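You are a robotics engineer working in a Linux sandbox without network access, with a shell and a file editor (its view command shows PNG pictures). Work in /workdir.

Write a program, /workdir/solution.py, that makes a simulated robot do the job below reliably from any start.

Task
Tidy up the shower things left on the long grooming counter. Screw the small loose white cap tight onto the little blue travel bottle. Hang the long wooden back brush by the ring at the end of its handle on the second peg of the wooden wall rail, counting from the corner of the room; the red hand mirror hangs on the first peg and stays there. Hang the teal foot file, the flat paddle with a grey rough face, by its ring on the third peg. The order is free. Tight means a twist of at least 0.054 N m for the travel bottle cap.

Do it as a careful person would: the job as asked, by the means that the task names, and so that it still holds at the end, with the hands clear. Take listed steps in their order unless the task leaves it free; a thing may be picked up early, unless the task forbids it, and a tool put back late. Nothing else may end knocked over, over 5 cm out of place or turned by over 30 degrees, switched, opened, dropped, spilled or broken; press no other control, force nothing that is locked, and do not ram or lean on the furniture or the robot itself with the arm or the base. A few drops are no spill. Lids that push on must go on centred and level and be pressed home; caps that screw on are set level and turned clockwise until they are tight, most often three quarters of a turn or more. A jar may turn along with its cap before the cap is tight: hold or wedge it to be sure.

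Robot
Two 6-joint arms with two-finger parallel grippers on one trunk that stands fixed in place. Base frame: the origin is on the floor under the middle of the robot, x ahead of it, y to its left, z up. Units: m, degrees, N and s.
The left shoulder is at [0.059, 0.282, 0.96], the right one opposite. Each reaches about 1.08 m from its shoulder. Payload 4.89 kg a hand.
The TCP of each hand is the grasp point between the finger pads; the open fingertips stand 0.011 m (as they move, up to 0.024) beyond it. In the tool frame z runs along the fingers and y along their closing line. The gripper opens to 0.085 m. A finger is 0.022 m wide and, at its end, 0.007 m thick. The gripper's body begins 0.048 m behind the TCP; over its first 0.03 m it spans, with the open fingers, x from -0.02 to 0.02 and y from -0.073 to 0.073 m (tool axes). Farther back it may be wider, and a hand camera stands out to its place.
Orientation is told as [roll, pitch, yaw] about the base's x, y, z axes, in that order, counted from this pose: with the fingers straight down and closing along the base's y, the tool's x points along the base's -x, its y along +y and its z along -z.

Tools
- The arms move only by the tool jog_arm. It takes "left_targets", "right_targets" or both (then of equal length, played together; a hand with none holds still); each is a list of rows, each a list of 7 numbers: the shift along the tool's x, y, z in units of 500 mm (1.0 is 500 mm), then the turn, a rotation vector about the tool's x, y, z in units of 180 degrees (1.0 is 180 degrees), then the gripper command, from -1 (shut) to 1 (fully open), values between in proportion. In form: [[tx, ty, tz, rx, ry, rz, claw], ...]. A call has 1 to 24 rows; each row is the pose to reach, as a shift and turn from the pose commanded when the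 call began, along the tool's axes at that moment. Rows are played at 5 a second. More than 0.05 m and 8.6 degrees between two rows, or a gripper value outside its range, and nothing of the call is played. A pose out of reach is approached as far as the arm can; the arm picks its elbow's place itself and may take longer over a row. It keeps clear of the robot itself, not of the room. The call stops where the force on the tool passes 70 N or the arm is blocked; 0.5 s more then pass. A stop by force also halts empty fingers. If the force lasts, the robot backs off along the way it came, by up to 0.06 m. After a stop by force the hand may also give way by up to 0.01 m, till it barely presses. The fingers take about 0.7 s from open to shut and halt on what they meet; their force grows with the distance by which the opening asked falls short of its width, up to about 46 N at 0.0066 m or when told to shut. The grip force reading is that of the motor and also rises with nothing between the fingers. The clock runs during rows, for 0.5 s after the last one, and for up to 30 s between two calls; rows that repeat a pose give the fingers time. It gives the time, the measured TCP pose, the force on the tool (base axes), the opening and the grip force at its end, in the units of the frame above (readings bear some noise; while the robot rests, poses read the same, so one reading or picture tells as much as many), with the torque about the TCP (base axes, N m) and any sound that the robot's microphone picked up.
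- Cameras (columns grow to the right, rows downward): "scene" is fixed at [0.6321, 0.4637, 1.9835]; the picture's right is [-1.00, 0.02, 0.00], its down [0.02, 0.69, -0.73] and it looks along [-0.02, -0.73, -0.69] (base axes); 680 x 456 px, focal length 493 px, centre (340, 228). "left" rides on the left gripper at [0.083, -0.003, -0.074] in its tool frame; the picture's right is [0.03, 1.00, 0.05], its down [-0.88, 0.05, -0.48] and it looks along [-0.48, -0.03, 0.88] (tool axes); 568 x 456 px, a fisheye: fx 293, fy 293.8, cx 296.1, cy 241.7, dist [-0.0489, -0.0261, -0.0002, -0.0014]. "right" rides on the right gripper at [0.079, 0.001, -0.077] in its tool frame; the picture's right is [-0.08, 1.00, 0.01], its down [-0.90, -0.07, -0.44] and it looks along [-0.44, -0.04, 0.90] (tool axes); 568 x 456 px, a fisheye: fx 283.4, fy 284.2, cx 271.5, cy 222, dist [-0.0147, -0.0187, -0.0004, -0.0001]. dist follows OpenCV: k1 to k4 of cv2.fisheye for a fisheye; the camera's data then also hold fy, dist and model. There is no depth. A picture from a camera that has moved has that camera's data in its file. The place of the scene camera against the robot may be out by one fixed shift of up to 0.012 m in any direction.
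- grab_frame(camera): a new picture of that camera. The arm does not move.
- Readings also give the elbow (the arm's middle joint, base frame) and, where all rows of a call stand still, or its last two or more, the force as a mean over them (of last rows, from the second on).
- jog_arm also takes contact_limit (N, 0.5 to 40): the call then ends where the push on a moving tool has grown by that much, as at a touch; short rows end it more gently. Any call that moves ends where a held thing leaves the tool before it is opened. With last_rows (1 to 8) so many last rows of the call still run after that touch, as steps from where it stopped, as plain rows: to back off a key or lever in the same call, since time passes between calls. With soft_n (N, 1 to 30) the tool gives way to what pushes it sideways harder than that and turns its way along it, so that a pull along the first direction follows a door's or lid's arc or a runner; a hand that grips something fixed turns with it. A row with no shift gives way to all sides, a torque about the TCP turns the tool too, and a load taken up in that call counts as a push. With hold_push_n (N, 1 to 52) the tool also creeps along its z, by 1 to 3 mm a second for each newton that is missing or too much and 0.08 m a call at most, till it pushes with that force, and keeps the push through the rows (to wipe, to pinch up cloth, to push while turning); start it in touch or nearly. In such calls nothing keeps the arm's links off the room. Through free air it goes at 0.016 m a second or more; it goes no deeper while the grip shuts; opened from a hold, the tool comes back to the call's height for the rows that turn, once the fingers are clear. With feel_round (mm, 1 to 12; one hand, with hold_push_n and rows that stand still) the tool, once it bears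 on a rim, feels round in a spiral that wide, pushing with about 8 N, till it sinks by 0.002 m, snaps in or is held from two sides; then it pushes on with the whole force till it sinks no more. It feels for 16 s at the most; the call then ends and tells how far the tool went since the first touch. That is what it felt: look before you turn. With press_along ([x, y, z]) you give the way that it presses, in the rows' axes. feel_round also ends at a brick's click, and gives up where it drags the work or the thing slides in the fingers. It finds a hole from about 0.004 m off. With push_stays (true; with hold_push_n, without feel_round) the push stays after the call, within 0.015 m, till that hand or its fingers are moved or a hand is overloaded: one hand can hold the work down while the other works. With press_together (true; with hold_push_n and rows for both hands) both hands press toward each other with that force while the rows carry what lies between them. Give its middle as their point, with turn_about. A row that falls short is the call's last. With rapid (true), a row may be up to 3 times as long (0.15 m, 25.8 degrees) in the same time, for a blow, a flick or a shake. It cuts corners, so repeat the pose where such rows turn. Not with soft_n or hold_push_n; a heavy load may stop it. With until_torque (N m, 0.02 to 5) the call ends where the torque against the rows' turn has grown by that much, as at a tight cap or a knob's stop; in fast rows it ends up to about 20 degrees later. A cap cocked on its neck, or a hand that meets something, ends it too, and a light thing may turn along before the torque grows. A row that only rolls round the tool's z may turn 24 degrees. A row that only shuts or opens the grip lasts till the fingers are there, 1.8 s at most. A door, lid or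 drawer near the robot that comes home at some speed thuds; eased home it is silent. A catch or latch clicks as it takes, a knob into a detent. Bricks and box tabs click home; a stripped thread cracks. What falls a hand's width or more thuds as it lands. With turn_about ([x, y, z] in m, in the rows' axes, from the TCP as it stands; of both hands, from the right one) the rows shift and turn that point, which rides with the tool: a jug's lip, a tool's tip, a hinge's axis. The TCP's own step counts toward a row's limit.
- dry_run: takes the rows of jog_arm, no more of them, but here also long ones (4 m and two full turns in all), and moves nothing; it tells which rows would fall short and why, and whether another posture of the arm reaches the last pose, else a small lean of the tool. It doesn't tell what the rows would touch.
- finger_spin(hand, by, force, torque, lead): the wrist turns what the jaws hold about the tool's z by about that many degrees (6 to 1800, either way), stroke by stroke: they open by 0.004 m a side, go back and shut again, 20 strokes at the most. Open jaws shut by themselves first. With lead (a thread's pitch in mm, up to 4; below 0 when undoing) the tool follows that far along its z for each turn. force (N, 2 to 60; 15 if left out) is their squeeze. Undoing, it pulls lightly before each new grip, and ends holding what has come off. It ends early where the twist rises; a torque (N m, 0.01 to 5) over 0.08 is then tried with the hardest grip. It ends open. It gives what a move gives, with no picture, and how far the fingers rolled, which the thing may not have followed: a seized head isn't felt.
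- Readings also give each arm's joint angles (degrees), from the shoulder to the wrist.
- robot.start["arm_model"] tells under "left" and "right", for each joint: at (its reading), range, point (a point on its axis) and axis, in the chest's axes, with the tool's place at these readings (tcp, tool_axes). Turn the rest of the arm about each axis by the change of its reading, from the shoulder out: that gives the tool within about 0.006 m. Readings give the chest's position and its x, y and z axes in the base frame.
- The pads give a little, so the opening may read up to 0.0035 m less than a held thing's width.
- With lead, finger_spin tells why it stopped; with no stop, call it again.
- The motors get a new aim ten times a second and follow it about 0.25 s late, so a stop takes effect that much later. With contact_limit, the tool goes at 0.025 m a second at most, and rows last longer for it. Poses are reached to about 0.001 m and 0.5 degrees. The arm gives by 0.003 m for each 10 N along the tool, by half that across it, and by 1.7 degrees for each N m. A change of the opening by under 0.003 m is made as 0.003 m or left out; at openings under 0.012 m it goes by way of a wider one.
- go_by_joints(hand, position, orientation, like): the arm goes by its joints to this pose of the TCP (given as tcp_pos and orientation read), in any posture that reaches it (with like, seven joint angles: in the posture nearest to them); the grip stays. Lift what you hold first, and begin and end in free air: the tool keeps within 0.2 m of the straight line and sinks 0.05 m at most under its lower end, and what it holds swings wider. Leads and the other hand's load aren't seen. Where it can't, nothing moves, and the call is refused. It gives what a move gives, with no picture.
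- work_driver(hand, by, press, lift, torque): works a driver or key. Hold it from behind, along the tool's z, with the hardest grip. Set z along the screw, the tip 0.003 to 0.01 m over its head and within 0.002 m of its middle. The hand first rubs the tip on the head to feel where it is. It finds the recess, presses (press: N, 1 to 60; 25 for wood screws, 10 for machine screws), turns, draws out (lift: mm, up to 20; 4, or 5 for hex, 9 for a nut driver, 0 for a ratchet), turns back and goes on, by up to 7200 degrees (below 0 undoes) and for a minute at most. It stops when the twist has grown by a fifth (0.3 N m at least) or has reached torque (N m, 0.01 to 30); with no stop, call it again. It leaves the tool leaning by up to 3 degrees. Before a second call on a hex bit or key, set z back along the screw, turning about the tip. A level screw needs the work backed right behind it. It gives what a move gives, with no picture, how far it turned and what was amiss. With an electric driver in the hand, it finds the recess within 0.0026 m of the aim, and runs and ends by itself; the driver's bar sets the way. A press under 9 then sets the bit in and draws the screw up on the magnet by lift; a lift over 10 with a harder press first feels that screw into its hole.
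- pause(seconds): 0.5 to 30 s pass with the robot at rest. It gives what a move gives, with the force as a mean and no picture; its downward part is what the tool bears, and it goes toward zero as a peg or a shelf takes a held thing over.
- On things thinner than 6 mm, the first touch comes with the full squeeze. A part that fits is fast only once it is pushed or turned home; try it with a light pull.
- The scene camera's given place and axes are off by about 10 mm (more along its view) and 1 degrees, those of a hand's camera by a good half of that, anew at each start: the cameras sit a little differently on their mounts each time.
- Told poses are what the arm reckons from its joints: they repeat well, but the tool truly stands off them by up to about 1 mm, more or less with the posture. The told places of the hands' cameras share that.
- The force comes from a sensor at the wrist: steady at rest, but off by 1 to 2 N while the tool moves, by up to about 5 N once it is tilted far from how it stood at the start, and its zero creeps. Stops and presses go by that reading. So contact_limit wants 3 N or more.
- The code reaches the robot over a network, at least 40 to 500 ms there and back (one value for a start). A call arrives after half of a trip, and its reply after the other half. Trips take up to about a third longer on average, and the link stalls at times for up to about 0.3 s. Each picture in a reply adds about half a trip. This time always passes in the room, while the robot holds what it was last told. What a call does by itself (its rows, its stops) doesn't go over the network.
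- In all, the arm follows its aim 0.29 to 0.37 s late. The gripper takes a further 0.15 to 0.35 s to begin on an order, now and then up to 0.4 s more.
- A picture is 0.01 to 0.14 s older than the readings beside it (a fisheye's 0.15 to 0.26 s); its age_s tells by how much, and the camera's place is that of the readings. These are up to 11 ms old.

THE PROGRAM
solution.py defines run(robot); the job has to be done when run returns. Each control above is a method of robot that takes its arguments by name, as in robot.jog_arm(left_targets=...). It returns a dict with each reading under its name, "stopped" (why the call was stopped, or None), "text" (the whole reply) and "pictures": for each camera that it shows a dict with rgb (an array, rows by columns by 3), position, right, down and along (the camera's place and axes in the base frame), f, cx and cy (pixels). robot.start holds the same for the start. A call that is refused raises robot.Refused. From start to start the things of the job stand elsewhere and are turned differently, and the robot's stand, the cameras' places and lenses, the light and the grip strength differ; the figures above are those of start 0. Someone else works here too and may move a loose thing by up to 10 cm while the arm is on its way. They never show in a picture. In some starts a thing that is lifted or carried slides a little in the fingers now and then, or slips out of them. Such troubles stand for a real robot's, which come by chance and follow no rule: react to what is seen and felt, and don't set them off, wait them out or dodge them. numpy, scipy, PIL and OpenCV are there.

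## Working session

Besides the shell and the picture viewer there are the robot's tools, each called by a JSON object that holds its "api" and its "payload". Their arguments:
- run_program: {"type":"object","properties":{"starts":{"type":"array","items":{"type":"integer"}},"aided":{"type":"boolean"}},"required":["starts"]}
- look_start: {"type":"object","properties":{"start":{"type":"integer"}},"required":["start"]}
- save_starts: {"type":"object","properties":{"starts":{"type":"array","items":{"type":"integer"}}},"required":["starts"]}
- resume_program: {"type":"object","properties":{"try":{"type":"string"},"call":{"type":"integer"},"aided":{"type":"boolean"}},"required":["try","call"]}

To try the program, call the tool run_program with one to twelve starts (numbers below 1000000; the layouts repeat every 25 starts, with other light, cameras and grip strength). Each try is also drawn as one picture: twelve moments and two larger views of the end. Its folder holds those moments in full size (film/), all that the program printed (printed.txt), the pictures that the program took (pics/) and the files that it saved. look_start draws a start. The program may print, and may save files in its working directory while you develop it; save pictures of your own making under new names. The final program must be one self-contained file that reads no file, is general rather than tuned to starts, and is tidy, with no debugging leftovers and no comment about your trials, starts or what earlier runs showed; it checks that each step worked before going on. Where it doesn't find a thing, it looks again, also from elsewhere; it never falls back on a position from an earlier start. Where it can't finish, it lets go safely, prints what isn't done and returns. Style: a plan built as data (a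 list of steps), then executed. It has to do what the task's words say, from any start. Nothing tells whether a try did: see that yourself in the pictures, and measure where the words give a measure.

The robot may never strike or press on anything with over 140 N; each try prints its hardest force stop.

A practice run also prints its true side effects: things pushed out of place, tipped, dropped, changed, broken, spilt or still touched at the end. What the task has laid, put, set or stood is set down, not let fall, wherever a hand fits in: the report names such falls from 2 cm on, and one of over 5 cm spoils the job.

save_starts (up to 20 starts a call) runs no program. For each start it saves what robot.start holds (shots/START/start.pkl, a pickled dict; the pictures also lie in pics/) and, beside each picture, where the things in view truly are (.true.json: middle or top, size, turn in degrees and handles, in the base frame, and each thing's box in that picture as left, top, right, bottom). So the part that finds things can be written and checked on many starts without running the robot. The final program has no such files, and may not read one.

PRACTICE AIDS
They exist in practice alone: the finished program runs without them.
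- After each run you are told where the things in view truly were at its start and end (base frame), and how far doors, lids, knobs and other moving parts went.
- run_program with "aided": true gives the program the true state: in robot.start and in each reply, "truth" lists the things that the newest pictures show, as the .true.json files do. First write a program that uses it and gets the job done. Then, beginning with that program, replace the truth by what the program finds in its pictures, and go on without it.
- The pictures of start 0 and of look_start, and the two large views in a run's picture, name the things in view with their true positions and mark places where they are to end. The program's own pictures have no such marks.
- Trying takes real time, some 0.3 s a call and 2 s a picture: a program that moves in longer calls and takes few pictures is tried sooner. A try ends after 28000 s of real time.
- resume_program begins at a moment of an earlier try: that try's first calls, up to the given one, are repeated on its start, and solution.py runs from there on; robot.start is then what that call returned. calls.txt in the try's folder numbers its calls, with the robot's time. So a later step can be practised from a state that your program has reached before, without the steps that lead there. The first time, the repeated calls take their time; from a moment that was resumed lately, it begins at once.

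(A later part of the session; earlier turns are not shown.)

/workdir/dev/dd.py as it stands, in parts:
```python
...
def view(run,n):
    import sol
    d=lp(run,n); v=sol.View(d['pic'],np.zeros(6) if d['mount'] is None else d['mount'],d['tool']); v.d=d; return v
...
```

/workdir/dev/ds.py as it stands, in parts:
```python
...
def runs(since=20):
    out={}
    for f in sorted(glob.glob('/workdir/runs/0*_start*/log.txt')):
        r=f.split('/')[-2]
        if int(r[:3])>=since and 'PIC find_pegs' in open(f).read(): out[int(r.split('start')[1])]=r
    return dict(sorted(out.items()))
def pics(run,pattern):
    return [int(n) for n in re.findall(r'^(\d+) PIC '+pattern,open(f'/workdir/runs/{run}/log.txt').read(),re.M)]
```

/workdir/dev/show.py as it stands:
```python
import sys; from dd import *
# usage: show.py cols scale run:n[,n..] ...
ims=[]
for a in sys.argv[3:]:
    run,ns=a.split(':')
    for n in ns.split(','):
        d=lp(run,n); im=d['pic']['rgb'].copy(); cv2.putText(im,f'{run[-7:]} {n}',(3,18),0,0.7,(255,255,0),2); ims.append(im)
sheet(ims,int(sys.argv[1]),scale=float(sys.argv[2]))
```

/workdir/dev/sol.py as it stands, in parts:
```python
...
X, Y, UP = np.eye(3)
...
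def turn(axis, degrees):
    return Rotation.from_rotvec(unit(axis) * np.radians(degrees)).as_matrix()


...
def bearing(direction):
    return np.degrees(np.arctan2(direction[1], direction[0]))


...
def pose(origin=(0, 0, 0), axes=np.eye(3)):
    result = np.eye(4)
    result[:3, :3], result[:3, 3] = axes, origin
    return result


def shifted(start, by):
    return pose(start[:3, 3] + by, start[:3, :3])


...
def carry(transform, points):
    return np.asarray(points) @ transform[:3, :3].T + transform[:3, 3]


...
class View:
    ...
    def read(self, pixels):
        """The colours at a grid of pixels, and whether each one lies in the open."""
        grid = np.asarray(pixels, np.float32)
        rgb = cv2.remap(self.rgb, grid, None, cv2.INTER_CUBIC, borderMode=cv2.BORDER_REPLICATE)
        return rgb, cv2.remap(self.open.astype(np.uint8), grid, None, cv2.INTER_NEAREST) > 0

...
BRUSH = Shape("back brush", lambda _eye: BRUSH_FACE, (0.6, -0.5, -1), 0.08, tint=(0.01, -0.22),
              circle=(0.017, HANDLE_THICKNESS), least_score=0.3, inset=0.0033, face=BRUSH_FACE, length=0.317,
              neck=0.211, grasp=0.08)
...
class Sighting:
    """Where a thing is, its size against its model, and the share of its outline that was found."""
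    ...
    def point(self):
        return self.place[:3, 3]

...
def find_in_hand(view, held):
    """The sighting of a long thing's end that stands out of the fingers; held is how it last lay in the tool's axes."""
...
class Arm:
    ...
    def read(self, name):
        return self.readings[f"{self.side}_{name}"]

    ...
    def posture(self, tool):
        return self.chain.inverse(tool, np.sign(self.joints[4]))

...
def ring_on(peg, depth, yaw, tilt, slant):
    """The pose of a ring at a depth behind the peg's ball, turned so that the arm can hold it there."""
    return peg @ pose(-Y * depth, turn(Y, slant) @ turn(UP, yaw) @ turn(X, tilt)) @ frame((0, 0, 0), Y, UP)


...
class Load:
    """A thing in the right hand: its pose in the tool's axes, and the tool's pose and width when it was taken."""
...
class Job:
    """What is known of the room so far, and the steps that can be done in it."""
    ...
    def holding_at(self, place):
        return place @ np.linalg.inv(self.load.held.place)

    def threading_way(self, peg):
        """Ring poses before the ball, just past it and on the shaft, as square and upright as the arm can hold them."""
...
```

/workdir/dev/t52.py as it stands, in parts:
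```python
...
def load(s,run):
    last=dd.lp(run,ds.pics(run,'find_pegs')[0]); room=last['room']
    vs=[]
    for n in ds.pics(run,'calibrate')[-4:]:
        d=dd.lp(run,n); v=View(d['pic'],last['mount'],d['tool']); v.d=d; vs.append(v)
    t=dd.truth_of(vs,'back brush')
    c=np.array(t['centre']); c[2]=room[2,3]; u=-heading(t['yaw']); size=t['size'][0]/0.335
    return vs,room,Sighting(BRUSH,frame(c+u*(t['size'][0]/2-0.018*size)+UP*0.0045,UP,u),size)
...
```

```bash
cd /workdir/dev; ls ../shots | tr '\n' ' '; cat > t70.py <<'E'
import pickle,itertools,numpy as np,dd,ds,sys
from sol import *
st=pickle.load(open('/workdir/shots/0/start.pkl','rb'))
class R: start=st
for run in sys.argv[1:]:
  for n in ds.pics(run,'hang>(?:thread>)?measure_ring'):
    d=dd.lp(run,n); nxt=[m for m in ds.pics(run,'') if m>n][0]
    if abs(d['held'][0,3])<0.07: continue
    j=Job(R); j.room=d['room']; j.pegs=d['pegs']
    v=dd.view(run,n); held=Sighting(BRUSH,d['held']); f=find_in_hand(v,held); held.place=np.linalg.inv(v.tool)@f.place
    j.load=Load(held,None,0)
    import sol
    ATT=[]; sol.ring_on=lambda peg,dd_,*a:(ATT.append(tuple(map(float,a))),ring_on(peg,dd_,*a))[1]
    out=[]
    for more in (-0.02,-0.01,0,0.005,0.01,0.02,0.03,0.04):
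        try:
            w=j.threading_way(shifted(j.pegs[2],X*more)); out.append((more,ATT[-1]))
            if more==0: q=[j.right.posture(j.holding_at(p)).round(0).tolist() for p in w]
        except Setback: out.append((more,None)); q=None if more==0 else q
    print(run,n,held.point.round(4)*1000,j.pegs[2][:3,3]*1000,out,q)
E
python3 t70.py 033_start40 033_start48; grep -n "thread\|leave_hang" -A1 ../runs/033_start40/log.txt | cut -c1-220 | head -50
```

```text
0 1 10 11 12 13 2 3 4 5 6 7 8 9 033_start40 100 [91.1  0.6 16.1] [1061.5 -435.1 1339.6] [(-0.02, (40.5, 8.0, 0.0)), (-0.01, (42.0, 12.0, 0.0)), (0, (45.0, 12.0, 0.0)), (0.005, None), (0.01, None), (0.02, None), (0.03, None), (0.04, None)] [[3.0, 56.0, 28.0, 151.0, 131.0, -165.0], [2.0, 63.0, 15.0, 146.0, 130.0, -165.0], [-0.0, 61.0, 18.0, 148.0, 128.0, -166.0]]
033_start40 104 [89.7  0.2 11.4] [1061.5 -435.1 1339.6] [(-0.02, (40.5, 8.0, 0.0)), (-0.01, (43.5, 8.0, 0.0)), (0, None), (0.005, None), (0.01, None), (0.02, None), (0.03, None), (0.04, None)] None
033_start40 141 [92.1  0.3 18.3] [1061.5 -435.1 1339.6] [(-0.02, (37.5, 8.0, 8.0)), (-0.01, (40.5, 8.0, 8.0)), (0, (45.0, 12.0, 0.0)), (0.005, None), (0.01, None), (0.02, None), (0.03, None), (0.04, None)] [[4.0, 56.0, 29.0, 154.0, 132.0, -166.0], [2.0, 63.0, 16.0, 150.0, 130.0, -167.0], [-0.0, 61.0, 20.0, 152.0, 128.0, -168.0]]
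033_start40 145 [91.2  0.1 13.8] [1061.5 -435.1 1339.6] [(-0.02, (40.5, 8.0, 0.0)), (-0.01, (43.5, 8.0, 0.0)), (0, (45.0, 8.0, 8.0)), (0.005, None), (0.01, None), (0.02, None), (0.03, None), (0.04, None)] [[3.0, 55.0, 28.0, 149.0, 132.0, -169.0], [2.0, 62.0, 16.0, 145.0, 131.0, -170.0], [-0.0, 60.0, 19.0, 147.0, 129.0, -171.0]]
033_start40 150 [81.7  0.3 24.1] [1061.5 -435.1 1339.6] [(-0.02, (40.5, 12.0, 0.0)), (-0.01, (43.5, 12.0, 0.0)), (0, (45.0, 12.0, 0.0)), (0.005, None), (0.01, None), (0.02, None), (0.03, None), (0.04, None)] [[4.0, 57.0, 27.0, 158.0, 133.0, -169.0], [2.0, 65.0, 14.0, 152.0, 131.0, -170.0], [-0.0, 63.0, 18.0, 154.0, 129.0, -171.0]]
033_start40 155 [90.9  0.5 41.1] [1061.5 -435.1 1339.6] [(-0.02, (37.5, 16.0, 0.0)), (-0.01, (40.5, 16.0, 0.0)), (0, (43.5, 16.0, 0.0)), (0.005, (43.5, 16.0, 0.0)), (0.01, (45.0, 16.0, 0.0)), (0.02, None), (0.03, None), (0.04, None)] [[5.0, 57.0, 29.0, 161.0, 136.0, -169.0], [3.0, 63.0, 19.0, 158.0, 134.0, -169.0], [1.0, 62.0, 22.0, 160.0, 132.0, -170.0]]
033_start40 160 [89.5  0.3 46.5] [1061.5 -435.1 1339.6] [(-0.02, (37.5, 16.0, 0.0)), (-0.01, (39.0, 16.0, 0.0)), (0, (42.0, 16.0, 0.0)), (0.005, (43.5, 16.0, 0.0)), (0.01, (43.5, 20.0, 0.0)), (0.02, None), (0.03, None), (0.04, None)] [[6.0, 58.0, 27.0, 160.0, 138.0, -168.0], [4.0, 64.0, 17.0, 156.0, 136.0, -169.0], [2.0, 62.0, 21.0, 158.0, 134.0, -170.0]]
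033_start48 76 [79.6  0.5 18.2] [1040.7 -552.5 1334.1] [(-0.02, (33.0, 8.0, 0.0)), (-0.01, (36.0, 8.0, 0.0)), (0, (39.0, 8.0, 0.0)), (0.005, (40.5, 12.0, 0.0)), (0.01, (42.0, 12.0, 0.0)), (0.02, (45.0, 12.0, 0.0)), (0.03, None), (0.04, None)] [[-3.0, 58.0, 29.0, 161.0, 134.0, -169.0], [-5.0, 64.0, 16.0, 156.0, 133.0, -170.0], [-7.0, 64.0, 18.0, 157.0, 131.0, -171.0]]
033_start48 80 [79.5  0.2 17.9] [1040.7 -552.5 1334.1] [(-0.02, (31.5, 8.0, 8.0)), (-0.01, (36.0, 8.0, 0.0)), (0, (39.0, 12.0, 0.0)), (0.005, (40.5, 12.0, 0.0)), (0.01, (42.0, 12.0, 0.0)), (0.02, (45.0, 16.0, 0.0)), (0.03, None), (0.04, None)] [[-3.0, 56.0, 29.0, 156.0, 134.0, -167.0], [-5.0, 63.0, 18.0, 152.0, 133.0, -168.0], [-7.0, 62.0, 19.0, 153.0, 131.0, -168.0]]
104:104 PIC hang>thread>measure_ring
105-   = best_fit back brush [1035.9, -412.7, 1345.8] yaw -38.9 size 0.993 support 0.91 in hand [89.6, 0.3, 10.8] 0.0s
--
157:145 PIC hang>thread>measure_ring
158-   = best_fit back brush [1036.8, -412.0, 1346.1] yaw -38.6 size 0.996 support 0.92 in hand [91.1, 0.1, 13.4] 0.0s
159:146 293.6 hang>thread r  [1003.3, -396.2, 1264.6] q6 -169.3 F [2.8, -1.8, -2.1] Mz -0.21 w 0.0199 60.5 
160-      TRUE ack brush [997.0, -399.0, 1205.0] (161.0, 76) in hand [-58.1, 0.3, 15.1]
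161:147 297.9 hang>thread r {'contact_limit': 6} [1028.2, -427.7, 1255.9] q6 -170.4 F [4.4, -3.3, -0.8] Mz -0.27 w 0.0199 60.4 stopped in row 17 (right hand): the force on the tool changed by as much as was asked; the co
162-      TRUE ack brush [1023.0, -431.0, 1195.0] (164.0, 77) in hand [-58.8, -0.3, 16.9]
163:148 300.4 hang>thread r  [1003.8, -399.6, 1268.9] q6 -168.7 F [11.5, -11.7, 7.0] Mz -0.58 w 0.0206 60.5 
164-      TRUE ack brush [989.0, -390.0, 1219.0] (144.0, 56) in hand [-52.8, -2.5, -1.7]
--
166:150 PIC hang>thread>measure_ring
167-   = best_fit back brush [1059.4, -444.1, 1337.3] yaw -35.1 size 0.996 support 0.87 in hand [86.6, 3.8, 47.8] 1.3s
168:151 305.4 hang>thread r  [988.6, -366.3, 1281.4] q6 -168.3 F [2.6, -1.6, -1.8] Mz -0.21 w 0.0199 60.3 
169-      TRUE ack brush [974.0, -360.0, 1232.0] (146.0, 55) in hand [-51.9, -1.0, -0.1]
170:152 309.8 hang>thread r {'contact_limit': 6} [1009.5, -401.3, 1267.5] q6 -170.2 F [2.1, -1.4, -3.0] Mz -0.19 w 0.0199 61.1 stopped in row 17 (right hand): the force on the tool changed by as much as was asked; the co
171-      TRUE ack brush [998.0, -400.0, 1214.0] (152.0, 63) in hand [-54.4, -0.3, 6.3]
172:153 312.3 hang>thread r  [988.9, -371.8, 1285.9] q6 -168.2 F [3.1, -1.5, -2.0] Mz -0.29 w 0.0199 60.9 
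173-      TRUE ack brush [978.0, -371.0, 1232.0] (151.0, 63) in hand [-54.5, -0.1, 7.3]
174:155 PIC hang>thread>measure_ring
175-   = best_fit back brush [1042.2, -409.5, 1361.0] yaw -24.6 size 0.996 support 0.91 in hand [90.8, 0.5, 40.6] 0.1s
176:156 315.7 hang>thread r  [1001.5, -376.6, 1266.2] q6 -168.7 F [2.5, -1.4, -2.3] Mz -0.21 w 0.0199 60.5 
177-      TRUE ack brush [1000.0, -374.0, 1212.0] (137.0, 69) in hand [-53.8, -0.3, 6.9]
178:157 320.1 hang>thread r {'contact_limit': 6} [1026.4, -411.4, 1254.8] q6 -169.9 F [5.2, -3.3, -3.2] Mz -0.3 w 0.0199 60.6 stopped in row 18 (right hand): the force on the tool changed by as much as was asked; the com
179-      TRUE ack brush [1027.0, -411.0, 1198.0] (138.0, 73) in hand [-55.8, -0.8, 10.7]
180:158 322.9 hang>thread r  [1000.9, -375.7, 1268.3] q6 -167.9 F [2.4, -1.6, -2.0] Mz -0.18 w 0.0199 60.1 
181-      TRUE ack brush [1000.0, -373.0, 1214.0] (136.0, 67) in hand [-53.9, -0.1, 7.2]
182:160 PIC hang>thread>measure_ring
183-   = best_fit back brush [1044.8, -418.1, 1348.0] yaw -47.2 size 0.996 support 0.85 in hand [89.4, 0.3, 46.0] 0.0s
184:161 326.0 hang>thread r  [992.3, -373.1, 1268.7] q6 -168.5 F [2.8, -1.9, -1.2] Mz -0.2 w 0.0199 60.9 
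185-      TRUE ack brush [990.0, -371.0, 1215.0] (138.0, 67) in hand [-53.4, -0.1, 6.6]
186:162 330.7 hang>thread r {'contact_limit': 6} [1017.0, -423.8, 1259.5] q6 -169.5 F [2.6, -1.5, -2.5] Mz -0.21 w 0.0199 60.7 
187-      TRUE ack brush [1015.0, -422.0, 1206.0] (138.0, 66) in hand [-53.1, -0.0, 7.4]
188:163 333.0 hang>thread r {'contact_limit': 3} [1016.7, -424.0, 1253.5] q6 -169.6 F [2.7, -2.0, -0.5] Mz -0.22 w 0.0199 60.5 stopped in row 7 (right hand): the force on the tool changed by as much as was asked; the com
189-      TRUE ack brush [1016.0, -423.0, 1199.0] (138.0, 68) in hand [-53.8, -0.3, 8.9]
190:164 334.5 leave_hanging>let_go>grip r  [1016.4, -423.3, 1253.3] q6 -169.5 F [2.8, -1.6, -0.7] Mz -0.22 w 0.036 0.0 
191-      TRUE ack brush [1054.0, -464.0, 1183.0] (141.0, 86) in hand [-58.8, 3.9, 67.4]
192:165 336.2 hang>leave_hanging r  [1028.5, -424.8, 1248.2] q6 -169.3 F [2.4, -1.6, -0.8] Mz -0.15 w 0.036 0.1 
193-      TRUE ack brush [1086.0, -470.0, 1183.0] (17.0, 88) in hand [-59.9, 7.8, 77.1]
194:166 339.0 hang>leave_hanging r  [950.4, -363.2, 1253.5] q6 -168.5 F [2.0, -1.5, -0.7] Mz -0.11 w 0.036 0.0 
195-      TRUE ack brush [1064.0, -477.0, 1182.0] (-145.0, 90) in hand [-58.1, 28.7, 163.6]
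--
236:202 PIC hang>thread>measure_ring
237-   = best_fit foot file [936.0, -417.7, 1343.6] yaw -54.2 size 0.999 support 0.91 in hand [60.4, 0.4, 17.9] 0.0s
238:203 411.8 hang>thread r  [920.9, -396.3, 1286.8] q6 -162.8 F [3.1, -1.6, -0.8] Mz -0.34 w 0.0168 60.7 
239-      TRUE foot file [930.0, -409.0, 1262.0] (126.0, 80) in hand [-21.8, -0.2, 19.6]
240:204 416.6 hang>thread r {'contact_limit': 6} [941.5, -451.3, 1283.5] q6 -165.4 F [2.5, -2.1, -1.0] Mz -0.23 w 0.0168 61.1 
241-      TRUE foot file [951.0, -464.0, 1258.0] (123.0, 81) in hand [-22.6, -0.2, 19.8]
242:205 418.7 hang>thread r {'contact_limit': 3} [940.2, -451.5, 1277.7] q6 -165.6 F [1.8, -1.2, 0.1] Mz -0.29 w 0.0168 60.5 stopped in row 7 (right hand): the force on the tool changed by as much as was asked; the comma
```

```bash
cd /workdir/dev; cat > t71.py <<'E'
import pickle,itertools,numpy as np,dd,ds,sys
from sol import *
st=pickle.load(open('/workdir/shots/0/start.pkl','rb'))
class R: start=st
d=dd.lp('033_start40',100); j=Job(R); j.room=d['room']; peg=d['pegs'][2]
ch=j.right.chain; print(ch.limits,ch.root*1000,ch.upper,ch.fore,ch.offset,ch.link,ch.hand); print(d['held'].round(3).tolist())
def best(g,elbow=14,roll=171,slope=0,more=0,half=0):
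    held=pose((0,0,0.018),turn(UP,half)@turn(Y,-slope))@pose((g,0,0),turn(X,180)); P=shifted(peg,X*more)
    att=itertools.product(np.arange(0,56,1.5),range(0,41,4),range(-8,41,4))
    for a in sorted(att,key=lambda a:np.hypot(*a[:2])**2/40+0.3*a[1]+0.5*abs(a[2])):
        ob=ring_on(P,0,*a); way=[ob@pose(UP*0.03),ob@pose(-UP*0.003),ring_on(P,0.031,*a)]
        Q=[]
        for w in way[::-1]:
            q=j.right.posture(w@np.linalg.inv(held))
            if q is None or q[2]<elbow or abs(q[4])>151 or abs(q[5])>roll: break
            Q.append(q)
        else: return tuple(map(float,a)),Q[1].round(0).tolist()
for g in (0.06,0.08,0.10,0.12,0.14,0.16,0.18): print('grasp',g,best(g))
for e in (14,10,6,2): print('elbow',e,best(0.08,elbow=e))
for r in (171,174,178): print('roll',r,best(0.08,roll=r),best(0.14,roll=r))
for s in (-30,-20,-10,0,10,20,30,40): print('slope',s,best(0.08,slope=s),best(0.12,slope=s))
for g in (0.08,0.12,0.16): print('half',g,best(g,half=180))
E
python3 t71.py
```

```text
[[-170.  170.]
 [ -95.  112.]
 [   2.  164.]
 [ -66.  273.]
 [-170.  170.]
 [-175.  175.]] [  60.  -419.9  960. ] 0.4250564194791202 0.3919611950771546 0.13400587999999997 0.10004418000000002 0.2419980327713013
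[[1.0, -0.0, 0.003, 0.091], [0.0, -1.0, -0.0, 0.0], [0.003, 0.0, -1.0, 0.02], [0.0, 0.0, 0.0, 1.0]]
grasp 0.06 ((51.0, 16.0, 0.0), [-0.0, 60.0, 17.0, 148.0, 123.0, -169.0])
grasp 0.08 ((46.5, 16.0, 0.0), [1.0, 63.0, 15.0, 147.0, 128.0, -167.0])
grasp 0.1 ((43.5, 12.0, 4.0), [2.0, 64.0, 16.0, 150.0, 133.0, -169.0])
grasp 0.12 ((39.0, 12.0, 8.0), [4.0, 64.0, 16.0, 144.0, 139.0, -166.0])
grasp 0.14 ((31.5, 8.0, 20.0), [5.0, 65.0, 15.0, 135.0, 148.0, -167.0])
grasp 0.16 ((31.5, 8.0, 12.0), [5.0, 69.0, 14.0, 146.0, 148.0, -167.0])
grasp 0.18 ((30.0, 12.0, 8.0), [6.0, 69.0, 14.0, 141.0, 149.0, -159.0])
elbow 14 ((46.5, 16.0, 0.0), [1.0, 63.0, 15.0, 147.0, 128.0, -167.0])
elbow 10 ((46.5, 12.0, 0.0), [1.0, 65.0, 13.0, 153.0, 129.0, -170.0])
elbow 6 ((45.0, 12.0, 4.0), [2.0, 66.0, 9.0, 145.0, 131.0, -170.0])
elbow 2 ((45.0, 12.0, 0.0), [2.0, 70.0, 4.0, 148.0, 131.0, -169.0])
roll 171 ((46.5, 16.0, 0.0), [1.0, 63.0, 15.0, 147.0, 128.0, -167.0]) ((31.5, 8.0, 20.0), [5.0, 65.0, 15.0, 135.0, 148.0, -167.0])
roll 174 ((46.5, 12.0, 4.0), [1.0, 63.0, 15.0, 149.0, 129.0, -170.0]) ((31.5, 8.0, 20.0), [5.0, 65.0, 15.0, 135.0, 148.0, -167.0])
roll 178 ((48.0, 8.0, 0.0), [1.0, 66.0, 14.0, 160.0, 128.0, -174.0]) ((31.5, 8.0, 20.0), [5.0, 65.0, 15.0, 135.0, 148.0, -167.0])
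slope -30 None ((55.5, 0.0, 0.0), [-3.0, 60.0, 16.0, 133.0, 113.0, -166.0])
slope -20 ((54.0, 0.0, 0.0), [-2.0, 61.0, 16.0, 144.0, 118.0, -169.0]) ((48.0, 0.0, 0.0), [-0.0, 64.0, 15.0, 145.0, 125.0, -165.0])
slope -10 ((49.5, 8.0, 0.0), [0.0, 62.0, 15.0, 145.0, 124.0, -167.0]) ((42.0, 4.0, 8.0), [2.0, 64.0, 15.0, 142.0, 134.0, -167.0])
slope 0 ((46.5, 16.0, 0.0), [1.0, 63.0, 15.0, 147.0, 128.0, -167.0]) ((39.0, 12.0, 8.0), [4.0, 64.0, 16.0, 144.0, 139.0, -166.0])
slope 10 ((39.0, 0.0, 28.0), [2.0, 66.0, 14.0, 158.0, 138.0, 167.0]) ((30.0, 0.0, 32.0), [4.0, 66.0, 18.0, 162.0, 148.0, 163.0])
slope 20 ((33.0, 0.0, 40.0), [3.0, 65.0, 17.0, 166.0, 140.0, 152.0]) ((24.0, 0.0, 40.0), [4.0, 70.0, 15.0, 176.0, 149.0, 143.0])
slope 30 ((30.0, 0.0, 40.0), [2.0, 69.0, 16.0, 183.0, 136.0, 140.0]) ((22.5, 0.0, 40.0), [3.0, 71.0, 17.0, 194.0, 141.0, 130.0])
slope 40 ((28.5, 0.0, 40.0), [0.0, 70.0, 18.0, 197.0, 128.0, 132.0]) ((19.5, 0.0, 40.0), [1.0, 74.0, 16.0, 207.0, 133.0, 121.0])
half 0.08 ((45.0, 0.0, 16.0), [1.0, 64.0, 16.0, 155.0, 132.0, -1.0])
half 0.12 ((31.5, 0.0, 32.0), [4.0, 64.0, 15.0, 137.0, 148.0, -1.0])
half 0.16 ((31.5, 4.0, 16.0), [5.0, 67.0, 19.0, 152.0, 148.0, 6.0])
```

```bash
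cd /workdir/dev; cat > t72.py <<'E'
exec(open('t71.py').read().split('for g in')[0].replace('abs(q[5])>roll','not -roll<q[5]<0').replace('range(0,41,4),range(-8,41,4)','range(0,33,4),range(-8,25,4)').replace('np.arange(0,56,1.5)','np.arange(21,56,1.5)'))
from multiprocessing import Pool
def f(a):
    g,s=a; x,z=g*np.cos(np.radians(s)),0.018+g*np.sin(np.radians(s))
    return f'g {g} slope {s} cam angle {np.degrees(np.arctan2(x-0.079,z+0.077)):.0f}',best(g,slope=s),(best(g,slope=s,more=0.03) or [0])[0]
for r in Pool(8).map(f,list(itertools.product((0.08,0.10,0.12,0.14),(0,10,20,30,40)))): print(*r)
E
python3 t72.py; grep -n "def find_in_hand" -A22 p4_shapes.py; grep -n "^def fit" -A62 p4_shapes.py; python3 show.py 3 0.9 033_start40:141,145,150,155,160
```

```text
[[-170.  170.]
 [ -95.  112.]
 [   2.  164.]
 [ -66.  273.]
 [-170.  170.]
 [-175.  175.]] [  60.  -419.9  960. ] 0.4250564194791202 0.3919611950771546 0.13400587999999997 0.10004418000000002 0.2419980327713013
[[1.0, -0.0, 0.003, 0.091], [0.0, -1.0, -0.0, 0.0], [0.003, 0.0, -1.0, 0.02], [0.0, 0.0, 0.0, 1.0]]
g 0.08 slope 0 cam angle 1 ((46.5, 16.0, 0.0), [1.0, 63.0, 15.0, 147.0, 128.0, -167.0]) 0
g 0.08 slope 10 cam angle -0 ((45.0, 24.0, 0.0), [2.0, 62.0, 16.0, 150.0, 131.0, -167.0]) (54.0, 28.0, 0.0)
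g 0.08 slope 20 cam angle -2 ((43.5, 32.0, 0.0), [3.0, 63.0, 16.0, 152.0, 134.0, -168.0]) 0
g 0.08 slope 30 cam angle -4 None 0
g 0.08 slope 40 cam angle -7 None 0
g 0.1 slope 0 cam angle 12 ((43.5, 12.0, 4.0), [2.0, 64.0, 16.0, 150.0, 133.0, -169.0]) (54.0, 16.0, -4.0)
g 0.1 slope 10 cam angle 10 ((40.5, 20.0, 8.0), [4.0, 63.0, 16.0, 146.0, 138.0, -169.0]) (49.5, 24.0, 4.0)
g 0.1 slope 20 cam angle 7 ((40.5, 32.0, 0.0), [5.0, 64.0, 16.0, 152.0, 138.0, -166.0]) (48.0, 32.0, 0.0)
g 0.1 slope 30 cam angle 3 None 0
g 0.1 slope 40 cam angle -1 None 0
g 0.12 slope 0 cam angle 23 ((39.0, 12.0, 8.0), [4.0, 64.0, 16.0, 144.0, 139.0, -166.0]) (49.5, 16.0, 0.0)
g 0.12 slope 10 cam angle 19 ((36.0, 20.0, 12.0), [5.0, 64.0, 15.0, 140.0, 143.0, -166.0]) (46.5, 24.0, 0.0)
g 0.12 slope 20 cam angle 14 ((36.0, 28.0, 8.0), [6.0, 65.0, 16.0, 149.0, 145.0, -168.0]) (43.5, 32.0, 4.0)
g 0.12 slope 30 cam angle 9 None 0
g 0.12 slope 40 cam angle 4 None 0
g 0.14 slope 0 cam angle 33 ((31.5, 8.0, 20.0), [5.0, 65.0, 15.0, 135.0, 148.0, -167.0]) (43.5, 12.0, 12.0)
g 0.14 slope 10 cam angle 26 ((31.5, 16.0, 20.0), [6.0, 62.0, 20.0, 140.0, 149.0, -169.0]) (40.5, 20.0, 12.0)
g 0.14 slope 20 cam angle 20 ((33.0, 28.0, 8.0), [7.0, 67.0, 15.0, 147.0, 149.0, -166.0]) (39.0, 28.0, 12.0)
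g 0.14 slope 30 cam angle 14 None 0
g 0.14 slope 40 cam angle 9 None 0
378:def find_in_hand(view, held):
379-    """The sighting of a long thing's end that stands out of the fingers; held is how it last lay in the tool's axes."""
380-    changes = sorted(itertools.product(range(-20, 9), range(-4, 5)), key=lambda change: np.hypot(*change))
381-    places = [pose(axes=turn(Y, 5 * sag)) @ shifted(held.place, X * 0.003 * slide) for slide, sag in changes]
382-    guesses = [Sighting(outer_edges(held.shape, place[0, 3] - 0.005), view.tool @ place, held.size)
383-               for place in places if place[0, 3] > 0.023]
384-    return best_fit([view], guesses, (0.01, 0.003, 0.005, 1, 2, 2, 0))
385-
386-
387-def hollowness(view, face):
388-    """How uneven the light is on the cap's face that lies in the x-y plane of a pose."""
389-    tones, _ = view.sample(carry(face, np.linspace(0.2, 0.85, 6)[:, None, None] * spokes(24) * CAP_RADIUS))
390-    return np.std(tones[..., LIGHT])
391-
392-
393-def find_rail(view, room):
394-    """The middle of the rail in the room frame: a band across the wall that is redder and darker than the wall."""
395-    points = lattice(frame((0, 0.015, 0), -Y, X), (0.0, 0.75), (0.25, 0.75), 0.005)
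396-    tones, seen = view.sample(carry(room, points))
397-    wood = tones[..., RED] - 0.3 * tones[..., LIGHT]
398-    band = ndimage.uniform_filter(np.clip(wood - np.median(wood[seen]), -0.1, 0.25) * seen, (10, 80), mode="constant")
399-    score = band - np.maximum(np.roll(band, 13, axis=0), np.roll(band, -13, axis=0))
400-    if score.max() < 0.1:
193:def fit(views, guess, freedom, reaches=(6, 3, 2)):
194-    """Lays the model's outline on the pictures' edges.
195-
196-    freedom holds how far the guess may be out: three shifts and three turns in its own axes, and its size.
197-    """
198-    def moved(change):
199-        shift, spin, growth = np.split(change[:7] * freedom, [3, 6])
200-        return Sighting(guess.shape, guess.place @ pose(shift, Rotation.from_rotvec(np.radians(spin)).as_matrix()),
201-                        guess.size * (1 + growth[0]))
202-
203-    def misses(change):
204-        now = moved(change)
205-        return np.concatenate([np.sum((view.project(carry(now.place, points * now.size)) - found) * normals, axis=1)
206-                               for view, (points, _, normals), (found, _, _) in zip(views, traces, edges)]
207-                              ) + 0.15 * change[7]
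208-
209-    change = np.zeros(8)
210-    for reach in reaches:
211-        traces = [traced(view, moved(change)) for view in views]
212-        edges = [edges_near(view, guess.shape, *trace[1:], reach) for view, trace in zip(views, traces)]
213-        seen = np.concatenate([edge[2] for edge in edges])
214-        weight = np.concatenate([edge[1] for edge in edges]) * seen
215-        change = least_squares(lambda c: np.append(weight * tempered(misses(c)[:, None] / (0.3 * reach)), c),
216-                               change, ftol=1e-3, max_nfev=12).x
217-    result, enough = moved(change), len(seen) * min(0.6, 3 / len(views))
218-    result.support = np.sum(weight * (np.abs(misses(change)) < 1.3)) / max(seen.sum(), enough)
219-    return result
220-
221-
222-def best_fit(views, guesses, freedom):
223-    """The best of the fits that begin at the guesses; a very good one ends the search."""
224-    best = replace(guesses[0], support=0.0)
225-    for guess in guesses:
226-        best = max(best, fit(views, guess, freedom, (8, 4, 2, 2)), key=lambda found: found.support)
227-        if best.support > 0.85:
228-            break
229-    return best
230-
231-
232-def outer_edges(shape, length, hue=None, contrast=0.06):
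233-    """A long thing's outer edges up to a length from its ring; without a hue, before any background."""
234-    def outline(eye):
235-        points, outward = with_sides(eye, *shape.face)
236-        outer = (np.hypot(points[:, 0], points[:, 1]) > RING_INNER + 0.001) & (points[:, 0] > -length)
237-        return points[outer], outward[outer]
238-
239-    return replace(shape, outline=outline, hue=hue, contrast=contrast)
240-
241-
242-def between_fingers(shape):
243-    """The bottle's shape for use before the black gripper."""
244-    return replace(shape, hue=(0.1, -0.3, 0.8), contrast=0.15)
245-
246-
247-def circles_on(views, shape, points, cell):
248-    """The likeliest places on a lattice for the shape's round part."""
249-    radius, height = shape.circle
250-    span = np.arange(-int(radius / cell) - 3, int(radius / cell) + 4) * cell
251-    offsets = np.array(np.meshgrid(span, span))
252-    distance = np.hypot(*offsets) + 1e-9
253-    band = np.exp(-((distance - radius) / (0.7 * cell)) ** 2)
254-    score, count = 0, 0
255-    for view in views:
--
284:def fit_on_counter(views, guess):
285-    lying = not guess.shape.round
286-    return fit(views, guess, (0.01, 0.01, 0, 0, 0, 8 * lying, 0 if guess.shape is LYING_BOTTLE else 0.02))
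287-
288-
289-def candidates(views, shape, room):
290-    """Fits of a shape at its likeliest places on the counter."""
291-    for spot in circles_on(views, shape, lattice(room, *COUNTER, 0.002), 0.002):
292-        places = [pose(spot)]
293-        if shape.length:
294-            ring = pose(spot + UP * HANDLE_THICKNESS / 2)
295-            places = [yawed(ring, np.argmax(salience(views, Sighting(shape, ring), range(360))))]
296-        elif shape is LYING_CAP:
297-            places = [pose(spot, turn(UP, yaw)) for yaw in range(0, 180, 20)]
298-        elif shape is LYING_BOTTLE:
299-            places = [pose(spot, turn(UP, yaw)) @ pose(X * by) for yaw in range(0, 360, 5) for by in (-0.033, 0.018)]
300-        guesses = [(salience(views, Sighting(shape, place))[0], place) for place in places]
301-        for clear, place in sorted(guesses, key=lambda guess: -guess[0])[:9]:
302-            if clear > 0.5 * shape.least_score:
303-                yield fit_on_counter(views, Sighting(shape, place))
304-
305-
306-def find_on_counter(views, name, room, last=None):
307-    """The best sighting of a thing on the counter, or None; given its last sighting, only one near to that."""
308-    def merit(found):
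309-        margin = found.support * salience(views, found)[0] - found.shape.least_score
310-        moved = np.linalg.norm(found.point - last.point) if last else 0
311-        if margin < 0 or abs(found.size - 1) > 0.15 or moved > 0.14 + found.shape.length / 2:
312-            return 0
313-        return margin + 0.3 * bool(last and moved < 0.012 and np.allclose(found.place[:, 2], last.place[:, 2]))
314-
315-    sightings = [found for shape in ON_COUNTER if shape.name == name for found in candidates(views, shape, room)]
316-    if last:
317-        sightings.append(fit_on_counter(views, last))
318-    return max(filter(merit, sightings), key=merit, default=None)
319-
320-
321-def silhouette(view, earlier, shape):
322-    """A copy of a picture that is light only where the shape's tint has come since an earlier one from that pose."""
323-    now, then = (tones_of(smooth(picture.rgb, 1)) for picture in (view, earlier))
324-    then += np.median((now - then)[view.open], axis=0)
325-    change = np.min([np.linalg.norm((now - np.roll(then, shift, (0, 1))) * (0.2, 1, 1), axis=2)
326-                     for shift in itertools.product(range(-2, 3), repeat=2)], axis=0)
327-    tinted = (now - np.median(now[view.open], axis=0))[..., 1:] @ shape.tint > 0.3 * np.dot(shape.tint, shape.tint)
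328-    fresh = ndimage.binary_closing(ndimage.binary_opening((smooth(change, 1) > 0.07) & tinted), iterations=3)
329-    result = copy.copy(view)
330-    result.rgb = np.dstack([12 * smooth(ndimage.binary_fill_holes(fresh), 1)] * 3)
331-    return result
332-
333-
334-def hull_places(silhouettes, shape, room):
335-    """The likeliest poses of a long thing in the space that its silhouettes have in common."""
336-    cell = 0.005
337-    points = np.array([lattice(shifted(room, UP * z), (0, 0.6), (0, 0.8), cell) for z in np.arange(0, 0.13, cell)])
338-    inside, count = 0, 0.5
339-    for view in silhouettes:
340-        rgb, seen = view.read(view.project(points.reshape(-1, points.shape[2], 3)))
341-        inside, count = inside + seen * rgb[..., 0] / 12, count + seen
342-    hull = np.reshape(inside / count, points.shape[:3]).T ** 2
343-    edge, outward = shape.face
344-    within, around = ((edge + outward * by)[::3] * (1, 1, 0) for by in (-0.005, 0.015))
345-
346-    def cover(place, ring):
```

View /workdir/pics/z.png

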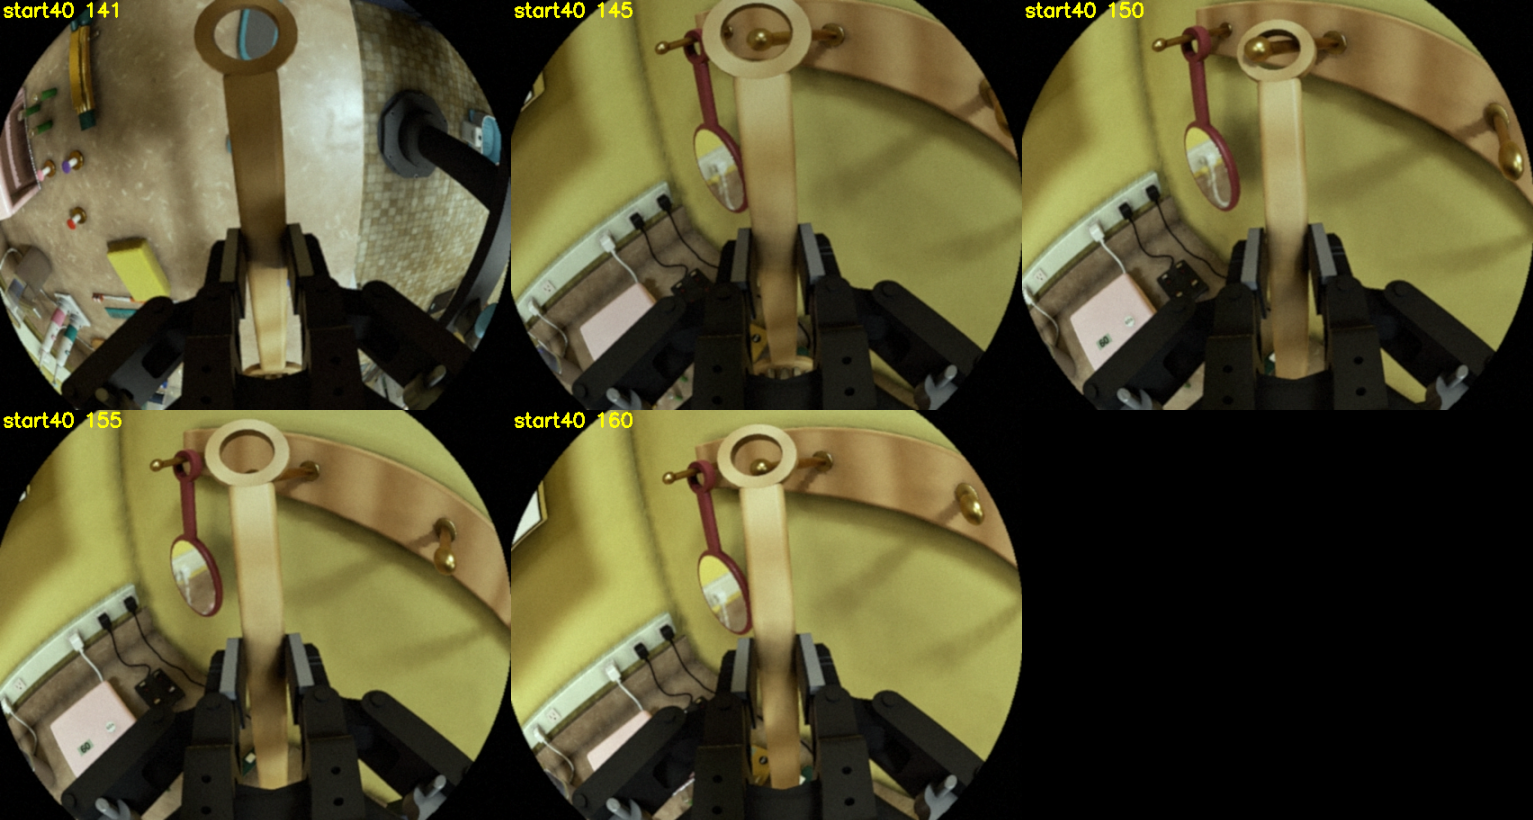

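```bash
cd /workdir/dev; cat > t73.py <<'E'
exec(open('t71.py').read().split('for g in')[0].replace('abs(q[5])>roll','not roll>q[5]>0').replace('range(0,41,4),range(-8,41,4)','range(-16,17,4),range(0,SL+1,4)').replace('np.arange(0,56,1.5)','np.arange(12,50,1.5)').replace('half=0','half=0,SL=16'))
from multiprocessing import Pool
def f(a):
    g,s=a; x,z=g*np.cos(np.radians(s)),0.018+g*np.sin(np.radians(s))
    return f'g {g} slope {s} cam angle {np.degrees(np.arctan2(x-0.079,z+0.077)):.0f}',best(g,slope=s),'| sl24',(best(g,slope=s,SL=24) or [0])[0],'| +3cm',(best(g,slope=s,more=0.03,SL=24) or [0])[0],'| -10cm',best(g,slope=s,more=-0.1)
for r in Pool(8).map(f,list(itertools.product((0.08,0.09,0.10,0.11,0.12,0.13),(0,10,20,30)))): print(*r)
E
python3 t73.py | tail -24
```

```text
g 0.08 slope 0 cam angle 1 ((48.0, -12.0, 16.0), [-1.0, 68.0, 16.0, 174.0, 126.0, 169.0]) | sl24 (43.5, -12.0, 24.0) | +3cm 0 | -10cm ((30.0, -8.0, 4.0), [4.0, 68.0, 19.0, 189.0, 148.0, 167.0])
g 0.08 slope 10 cam angle -0 ((45.0, 0.0, 16.0), [1.0, 67.0, 17.0, 172.0, 130.0, 170.0]) | sl24 (40.5, 0.0, 24.0) | +3cm 0 | -10cm ((25.5, -8.0, 16.0), [4.0, 70.0, 18.0, 199.0, 148.0, 148.0])
g 0.08 slope 20 cam angle -2 ((43.5, 8.0, 16.0), [2.0, 68.0, 17.0, 175.0, 132.0, 168.0]) | sl24 (40.5, 0.0, 24.0) | +3cm (48.0, 4.0, 24.0) | -10cm ((25.5, -4.0, 16.0), [3.0, 73.0, 15.0, 207.0, 145.0, 140.0])
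g 0.08 slope 30 cam angle -4 ((43.5, 12.0, 16.0), [2.0, 70.0, 15.0, 184.0, 131.0, 163.0]) | sl24 (40.5, 4.0, 24.0) | +3cm (46.5, 12.0, 24.0) | -10cm ((27.0, -4.0, 16.0), [2.0, 74.0, 16.0, 219.0, 135.0, 135.0])
g 0.09 slope 0 cam angle 7 ((46.5, -12.0, 16.0), [-0.0, 69.0, 15.0, 174.0, 127.0, 169.0]) | sl24 (40.5, -8.0, 24.0) | +3cm 0 | -10cm ((30.0, -8.0, 4.0), [4.0, 68.0, 21.0, 191.0, 148.0, 167.0])
g 0.09 slope 10 cam angle 5 ((43.5, 0.0, 16.0), [1.0, 68.0, 17.0, 173.0, 132.0, 170.0]) | sl24 (39.0, 0.0, 24.0) | +3cm (48.0, 0.0, 24.0) | -10cm ((27.0, -8.0, 12.0), [3.0, 72.0, 16.0, 201.0, 147.0, 150.0])
g 0.09 slope 20 cam angle 3 ((42.0, 8.0, 16.0), [2.0, 68.0, 17.0, 177.0, 134.0, 167.0]) | sl24 (39.0, 0.0, 24.0) | +3cm (46.5, 4.0, 24.0) | -10cm ((25.5, -8.0, 16.0), [2.0, 74.0, 15.0, 213.0, 141.0, 137.0])
g 0.09 slope 30 cam angle -0 ((42.0, 12.0, 16.0), [2.0, 71.0, 15.0, 185.0, 133.0, 162.0]) | sl24 (39.0, 4.0, 24.0) | +3cm (45.0, 12.0, 24.0) | -10cm ((25.5, 0.0, 16.0), [3.0, 74.0, 17.0, 217.0, 140.0, 135.0])
g 0.1 slope 0 cam angle 12 ((46.5, -12.0, 16.0), [-1.0, 68.0, 18.0, 177.0, 127.0, 169.0]) | sl24 (39.0, -8.0, 24.0) | +3cm 0 | -10cm ((30.0, -8.0, 4.0), [4.0, 68.0, 23.0, 192.0, 148.0, 167.0])
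g 0.1 slope 10 cam angle 10 ((42.0, 0.0, 16.0), [2.0, 69.0, 17.0, 174.0, 134.0, 169.0]) | sl24 (37.5, 0.0, 24.0) | +3cm (46.5, -4.0, 24.0) | -10cm ((27.0, -8.0, 12.0), [3.0, 71.0, 19.0, 203.0, 147.0, 150.0])
g 0.1 slope 20 cam angle 7 ((40.5, 8.0, 16.0), [3.0, 69.0, 16.0, 178.0, 136.0, 166.0]) | sl24 (37.5, 0.0, 24.0) | +3cm (43.5, 8.0, 24.0) | -10cm ((24.0, -4.0, 16.0), [4.0, 74.0, 15.0, 210.0, 146.0, 139.0])
g 0.1 slope 30 cam angle 3 ((42.0, 12.0, 16.0), [2.0, 69.0, 20.0, 189.0, 133.0, 162.0]) | sl24 (37.5, 4.0, 24.0) | +3cm (43.5, 8.0, 24.0) | -10cm ((25.5, -4.0, 16.0), [2.0, 75.0, 17.0, 222.0, 136.0, 133.0])
g 0.11 slope 0 cam angle 18 ((45.0, -12.0, 16.0), [-0.0, 70.0, 17.0, 177.0, 129.0, 168.0]) | sl24 (37.5, -8.0, 24.0) | +3cm (48.0, -12.0, 24.0) | -10cm ((30.0, -8.0, 4.0), [4.0, 68.0, 24.0, 193.0, 148.0, 167.0])
g 0.11 slope 10 cam angle 14 ((40.5, 0.0, 16.0), [2.0, 70.0, 16.0, 175.0, 136.0, 168.0]) | sl24 (36.0, -4.0, 24.0) | +3cm (43.5, 0.0, 24.0) | -10cm ((25.5, -8.0, 12.0), [3.0, 74.0, 15.0, 203.0, 148.0, 148.0])
g 0.11 slope 20 cam angle 10 ((39.0, 8.0, 16.0), [3.0, 71.0, 15.0, 179.0, 138.0, 166.0]) | sl24 (36.0, 0.0, 24.0) | +3cm (43.5, 0.0, 24.0) | -10cm ((24.0, -4.0, 16.0), [4.0, 73.0, 19.0, 213.0, 146.0, 139.0])
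g 0.11 slope 30 cam angle 6 ((42.0, 8.0, 16.0), [2.0, 72.0, 18.0, 195.0, 131.0, 158.0]) | sl24 (36.0, 4.0, 24.0) | +3cm (42.0, 8.0, 24.0) | -10cm ((24.0, 0.0, 16.0), [3.0, 75.0, 17.0, 220.0, 141.0, 133.0])
g 0.12 slope 0 cam angle 23 ((43.5, -12.0, 16.0), [-0.0, 71.0, 16.0, 178.0, 131.0, 168.0]) | sl24 (36.0, -8.0, 24.0) | +3cm (46.5, -12.0, 24.0) | -10cm ((30.0, -8.0, 4.0), [3.0, 68.0, 26.0, 195.0, 148.0, 167.0])
g 0.12 slope 10 cam angle 19 ((39.0, 0.0, 16.0), [2.0, 71.0, 15.0, 176.0, 138.0, 168.0]) | sl24 (34.5, 0.0, 24.0) | +3cm (42.0, 0.0, 24.0) | -10cm ((25.5, -8.0, 12.0), [3.0, 73.0, 18.0, 205.0, 148.0, 148.0])
g 0.12 slope 20 cam angle 14 ((39.0, 8.0, 16.0), [3.0, 69.0, 20.0, 182.0, 138.0, 166.0]) | sl24 (34.5, 0.0, 24.0) | +3cm (40.5, 4.0, 24.0) | -10cm ((22.5, -4.0, 16.0), [4.0, 76.0, 15.0, 213.0, 147.0, 136.0])
g 0.12 slope 30 cam angle 9 ((40.5, 8.0, 16.0), [2.0, 73.0, 17.0, 195.0, 132.0, 157.0]) | sl24 (34.5, 4.0, 24.0) | +3cm (40.5, 8.0, 24.0) | -10cm ((24.0, -4.0, 16.0), [2.0, 77.0, 17.0, 225.0, 137.0, 131.0])
g 0.13 slope 0 cam angle 28 ((40.5, -8.0, 16.0), [1.0, 70.0, 17.0, 174.0, 135.0, 170.0]) | sl24 (34.5, -8.0, 24.0) | +3cm (43.5, -8.0, 24.0) | -10cm ((30.0, -8.0, 4.0), [3.0, 68.0, 27.0, 196.0, 148.0, 167.0])
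g 0.13 slope 10 cam angle 23 ((39.0, 0.0, 16.0), [2.0, 70.0, 19.0, 179.0, 138.0, 168.0]) | sl24 (33.0, 0.0, 24.0) | +3cm (40.5, 0.0, 24.0) | -10cm ((22.5, -12.0, 16.0), [3.0, 75.0, 17.0, 211.0, 147.0, 140.0])
g 0.13 slope 20 cam angle 17 ((37.5, 8.0, 16.0), [3.0, 70.0, 19.0, 182.0, 140.0, 165.0]) | sl24 (31.5, 8.0, 24.0) | +3cm (39.0, 4.0, 24.0) | -10cm ((22.5, -8.0, 16.0), [2.0, 77.0, 14.0, 218.0, 143.0, 134.0])
g 0.13 slope 30 cam angle 12 ((39.0, 8.0, 16.0), [2.0, 75.0, 15.0, 196.0, 134.0, 156.0]) | sl24 (34.5, 0.0, 24.0) | +3cm (39.0, 8.0, 24.0) | -10cm ((22.5, 0.0, 16.0), [3.0, 77.0, 17.0, 223.0, 142.0, 131.0])
```

```bash
cd /workdir/dev; cat > t74.py <<'E'
import pickle,itertools,numpy as np,dd,ds,sys,re,glob
from sol import *
import sol
st=pickle.load(open('/workdir/shots/0/start.pkl','rb'))
class R: start=st
by={}
for s,r in ds.runs(26).items(): by.setdefault(s%25,[]).append(r)
rooms={}
for k,rs in sorted(by.items()):
    r=[r for r in rs if ds.pics(r,'hang>')][-1]
    d=dd.lp(r,ds.pics(r,'hang>')[0]); j=Job(R); j.room=d['room']; peg=d['pegs'][2]; rooms[k]=(d['room'],d['pegs'])
    j.load=Load(Sighting(BRUSH,pose((0.08,0,0.018),turn(X,180))),None,0)
    ATT=[]; sol.ring_on=lambda peg,dd_,*a:(ATT.append(tuple(map(float,a))),ring_on(peg,dd_,*a))[1]
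    try: j.threading_way(peg); a=ATT[-1]
    except Setback: a=None
    L=''.join(open(f'/workdir/runs/{r}/log.txt').read() for r in rs)
    T=re.findall(r"hang>thread r {'contact_limit': 6}.*",L)
    print(k,'base in room',(carry(np.linalg.inv(j.room),(0,0,0))*1000).round(),'yaw %.0f'%bearing(j.room[:3,0]),(peg[:3,3]*1000).round(),a,'passes',len(T),'touched',sum('asked' in t for t in T))
pickle.dump(rooms,open('rooms.pkl','wb'))
E
python3 t74.py
```

```text
0 base in room [-670.  648. -859.] yaw -4 [ 964. -650. 1340.] (27.0, 8.0, 0.0) passes 6 touched 0
1 base in room [-615.  546. -869.] yaw -3 [ 934. -511. 1350.] (33.0, 8.0, 0.0) passes 8 touched 0
2 base in room [-555.  590. -868.] yaw -40 [ 341. -966. 1349.] (18.0, 8.0, 0.0) passes 6 touched 0
3 base in room [-599.  557. -866.] yaw 3 [ 976. -449. 1346.] (33.0, 8.0, 0.0) passes 8 touched 0
4 base in room [-564.  610. -859.] yaw 0 [ 895. -533. 1340.] (28.5, 8.0, 0.0) passes 8 touched 0
5 base in room [-650.  632. -861.] yaw 3 [1020. -495. 1341.] (33.0, 8.0, 8.0) passes 6 touched 0
6 base in room [-566.  574. -851.] yaw -6 [ 861. -595. 1331.] (31.5, 8.0, 0.0) passes 6 touched 0
7 base in room [-557.  632. -853.] yaw -2 [ 880. -578. 1334.] (28.5, 8.0, 0.0) passes 6 touched 0
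8 base in room [-606.  530. -862.] yaw 6 [1006. -369. 1341.] (33.0, 8.0, 8.0) passes 8 touched 0
9 base in room [-546.  584. -862.] yaw -2 [ 871. -533. 1342.] (31.5, 8.0, 0.0) passes 6 touched 0
10 base in room [-557.  642. -864.] yaw -6 [ 828. -648. 1344.] (28.5, 8.0, 0.0) passes 9 touched 0
11 base in room [-574.  540. -868.] yaw -7 [ 844. -570. 1348.] (34.5, 8.0, 0.0) passes 6 touched 0
12 base in room [-648.  637. -854.] yaw 6 [1040. -462. 1334.] (39.0, 12.0, 0.0) passes 6 touched 0
13 base in room [-634.  744. -857.] yaw 3 [1014. -612. 1338.] (31.5, 12.0, 0.0) passes 7 touched 0
14 base in room [-579.  577. -852.] yaw 3 [ 947. -450. 1332.] (33.0, 8.0, 0.0) passes 2 touched 0
15 base in room [-691.  572. -860.] yaw 3 [1062. -435. 1340.] None passes 5 touched 3
16 base in room [-575.  536. -861.] yaw -7 [ 850. -570. 1340.] (34.5, 8.0, 0.0) passes 2 touched 0
17 base in room [-700.  646. -861.] yaw -4 [ 986. -652. 1341.] (30.0, 8.0, 0.0) passes 4 touched 0
18 base in room [-629.  579. -861.] yaw 0 [ 951. -495. 1341.] (34.5, 8.0, 0.0) passes 2 touched 0
19 base in room [-587.  627. -857.] yaw 2 [ 941. -523. 1337.] (28.5, 8.0, 0.0) passes 2 touched 0
20 base in room [-584.  626. -870.] yaw -4 [ 881. -615. 1350.] (27.0, 8.0, 0.0) passes 2 touched 0
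21 base in room [-584.  655. -856.] yaw -3 [ 886. -626. 1336.] (30.0, 8.0, 0.0) passes 2 touched 0
22 base in room [-646.  628. -858.] yaw -3 [ 967. -600. 1339.] (28.5, 8.0, 0.0) passes 2 touched 0
23 base in room [-658.  705. -854.] yaw 4 [1041. -552. 1334.] (39.0, 12.0, 0.0) passes 2 touched 0
24 base in room [-576.  644. -870.] yaw 0 [ 916. -559. 1351.] (27.0, 8.0, 0.0) passes 2 touched 0
```

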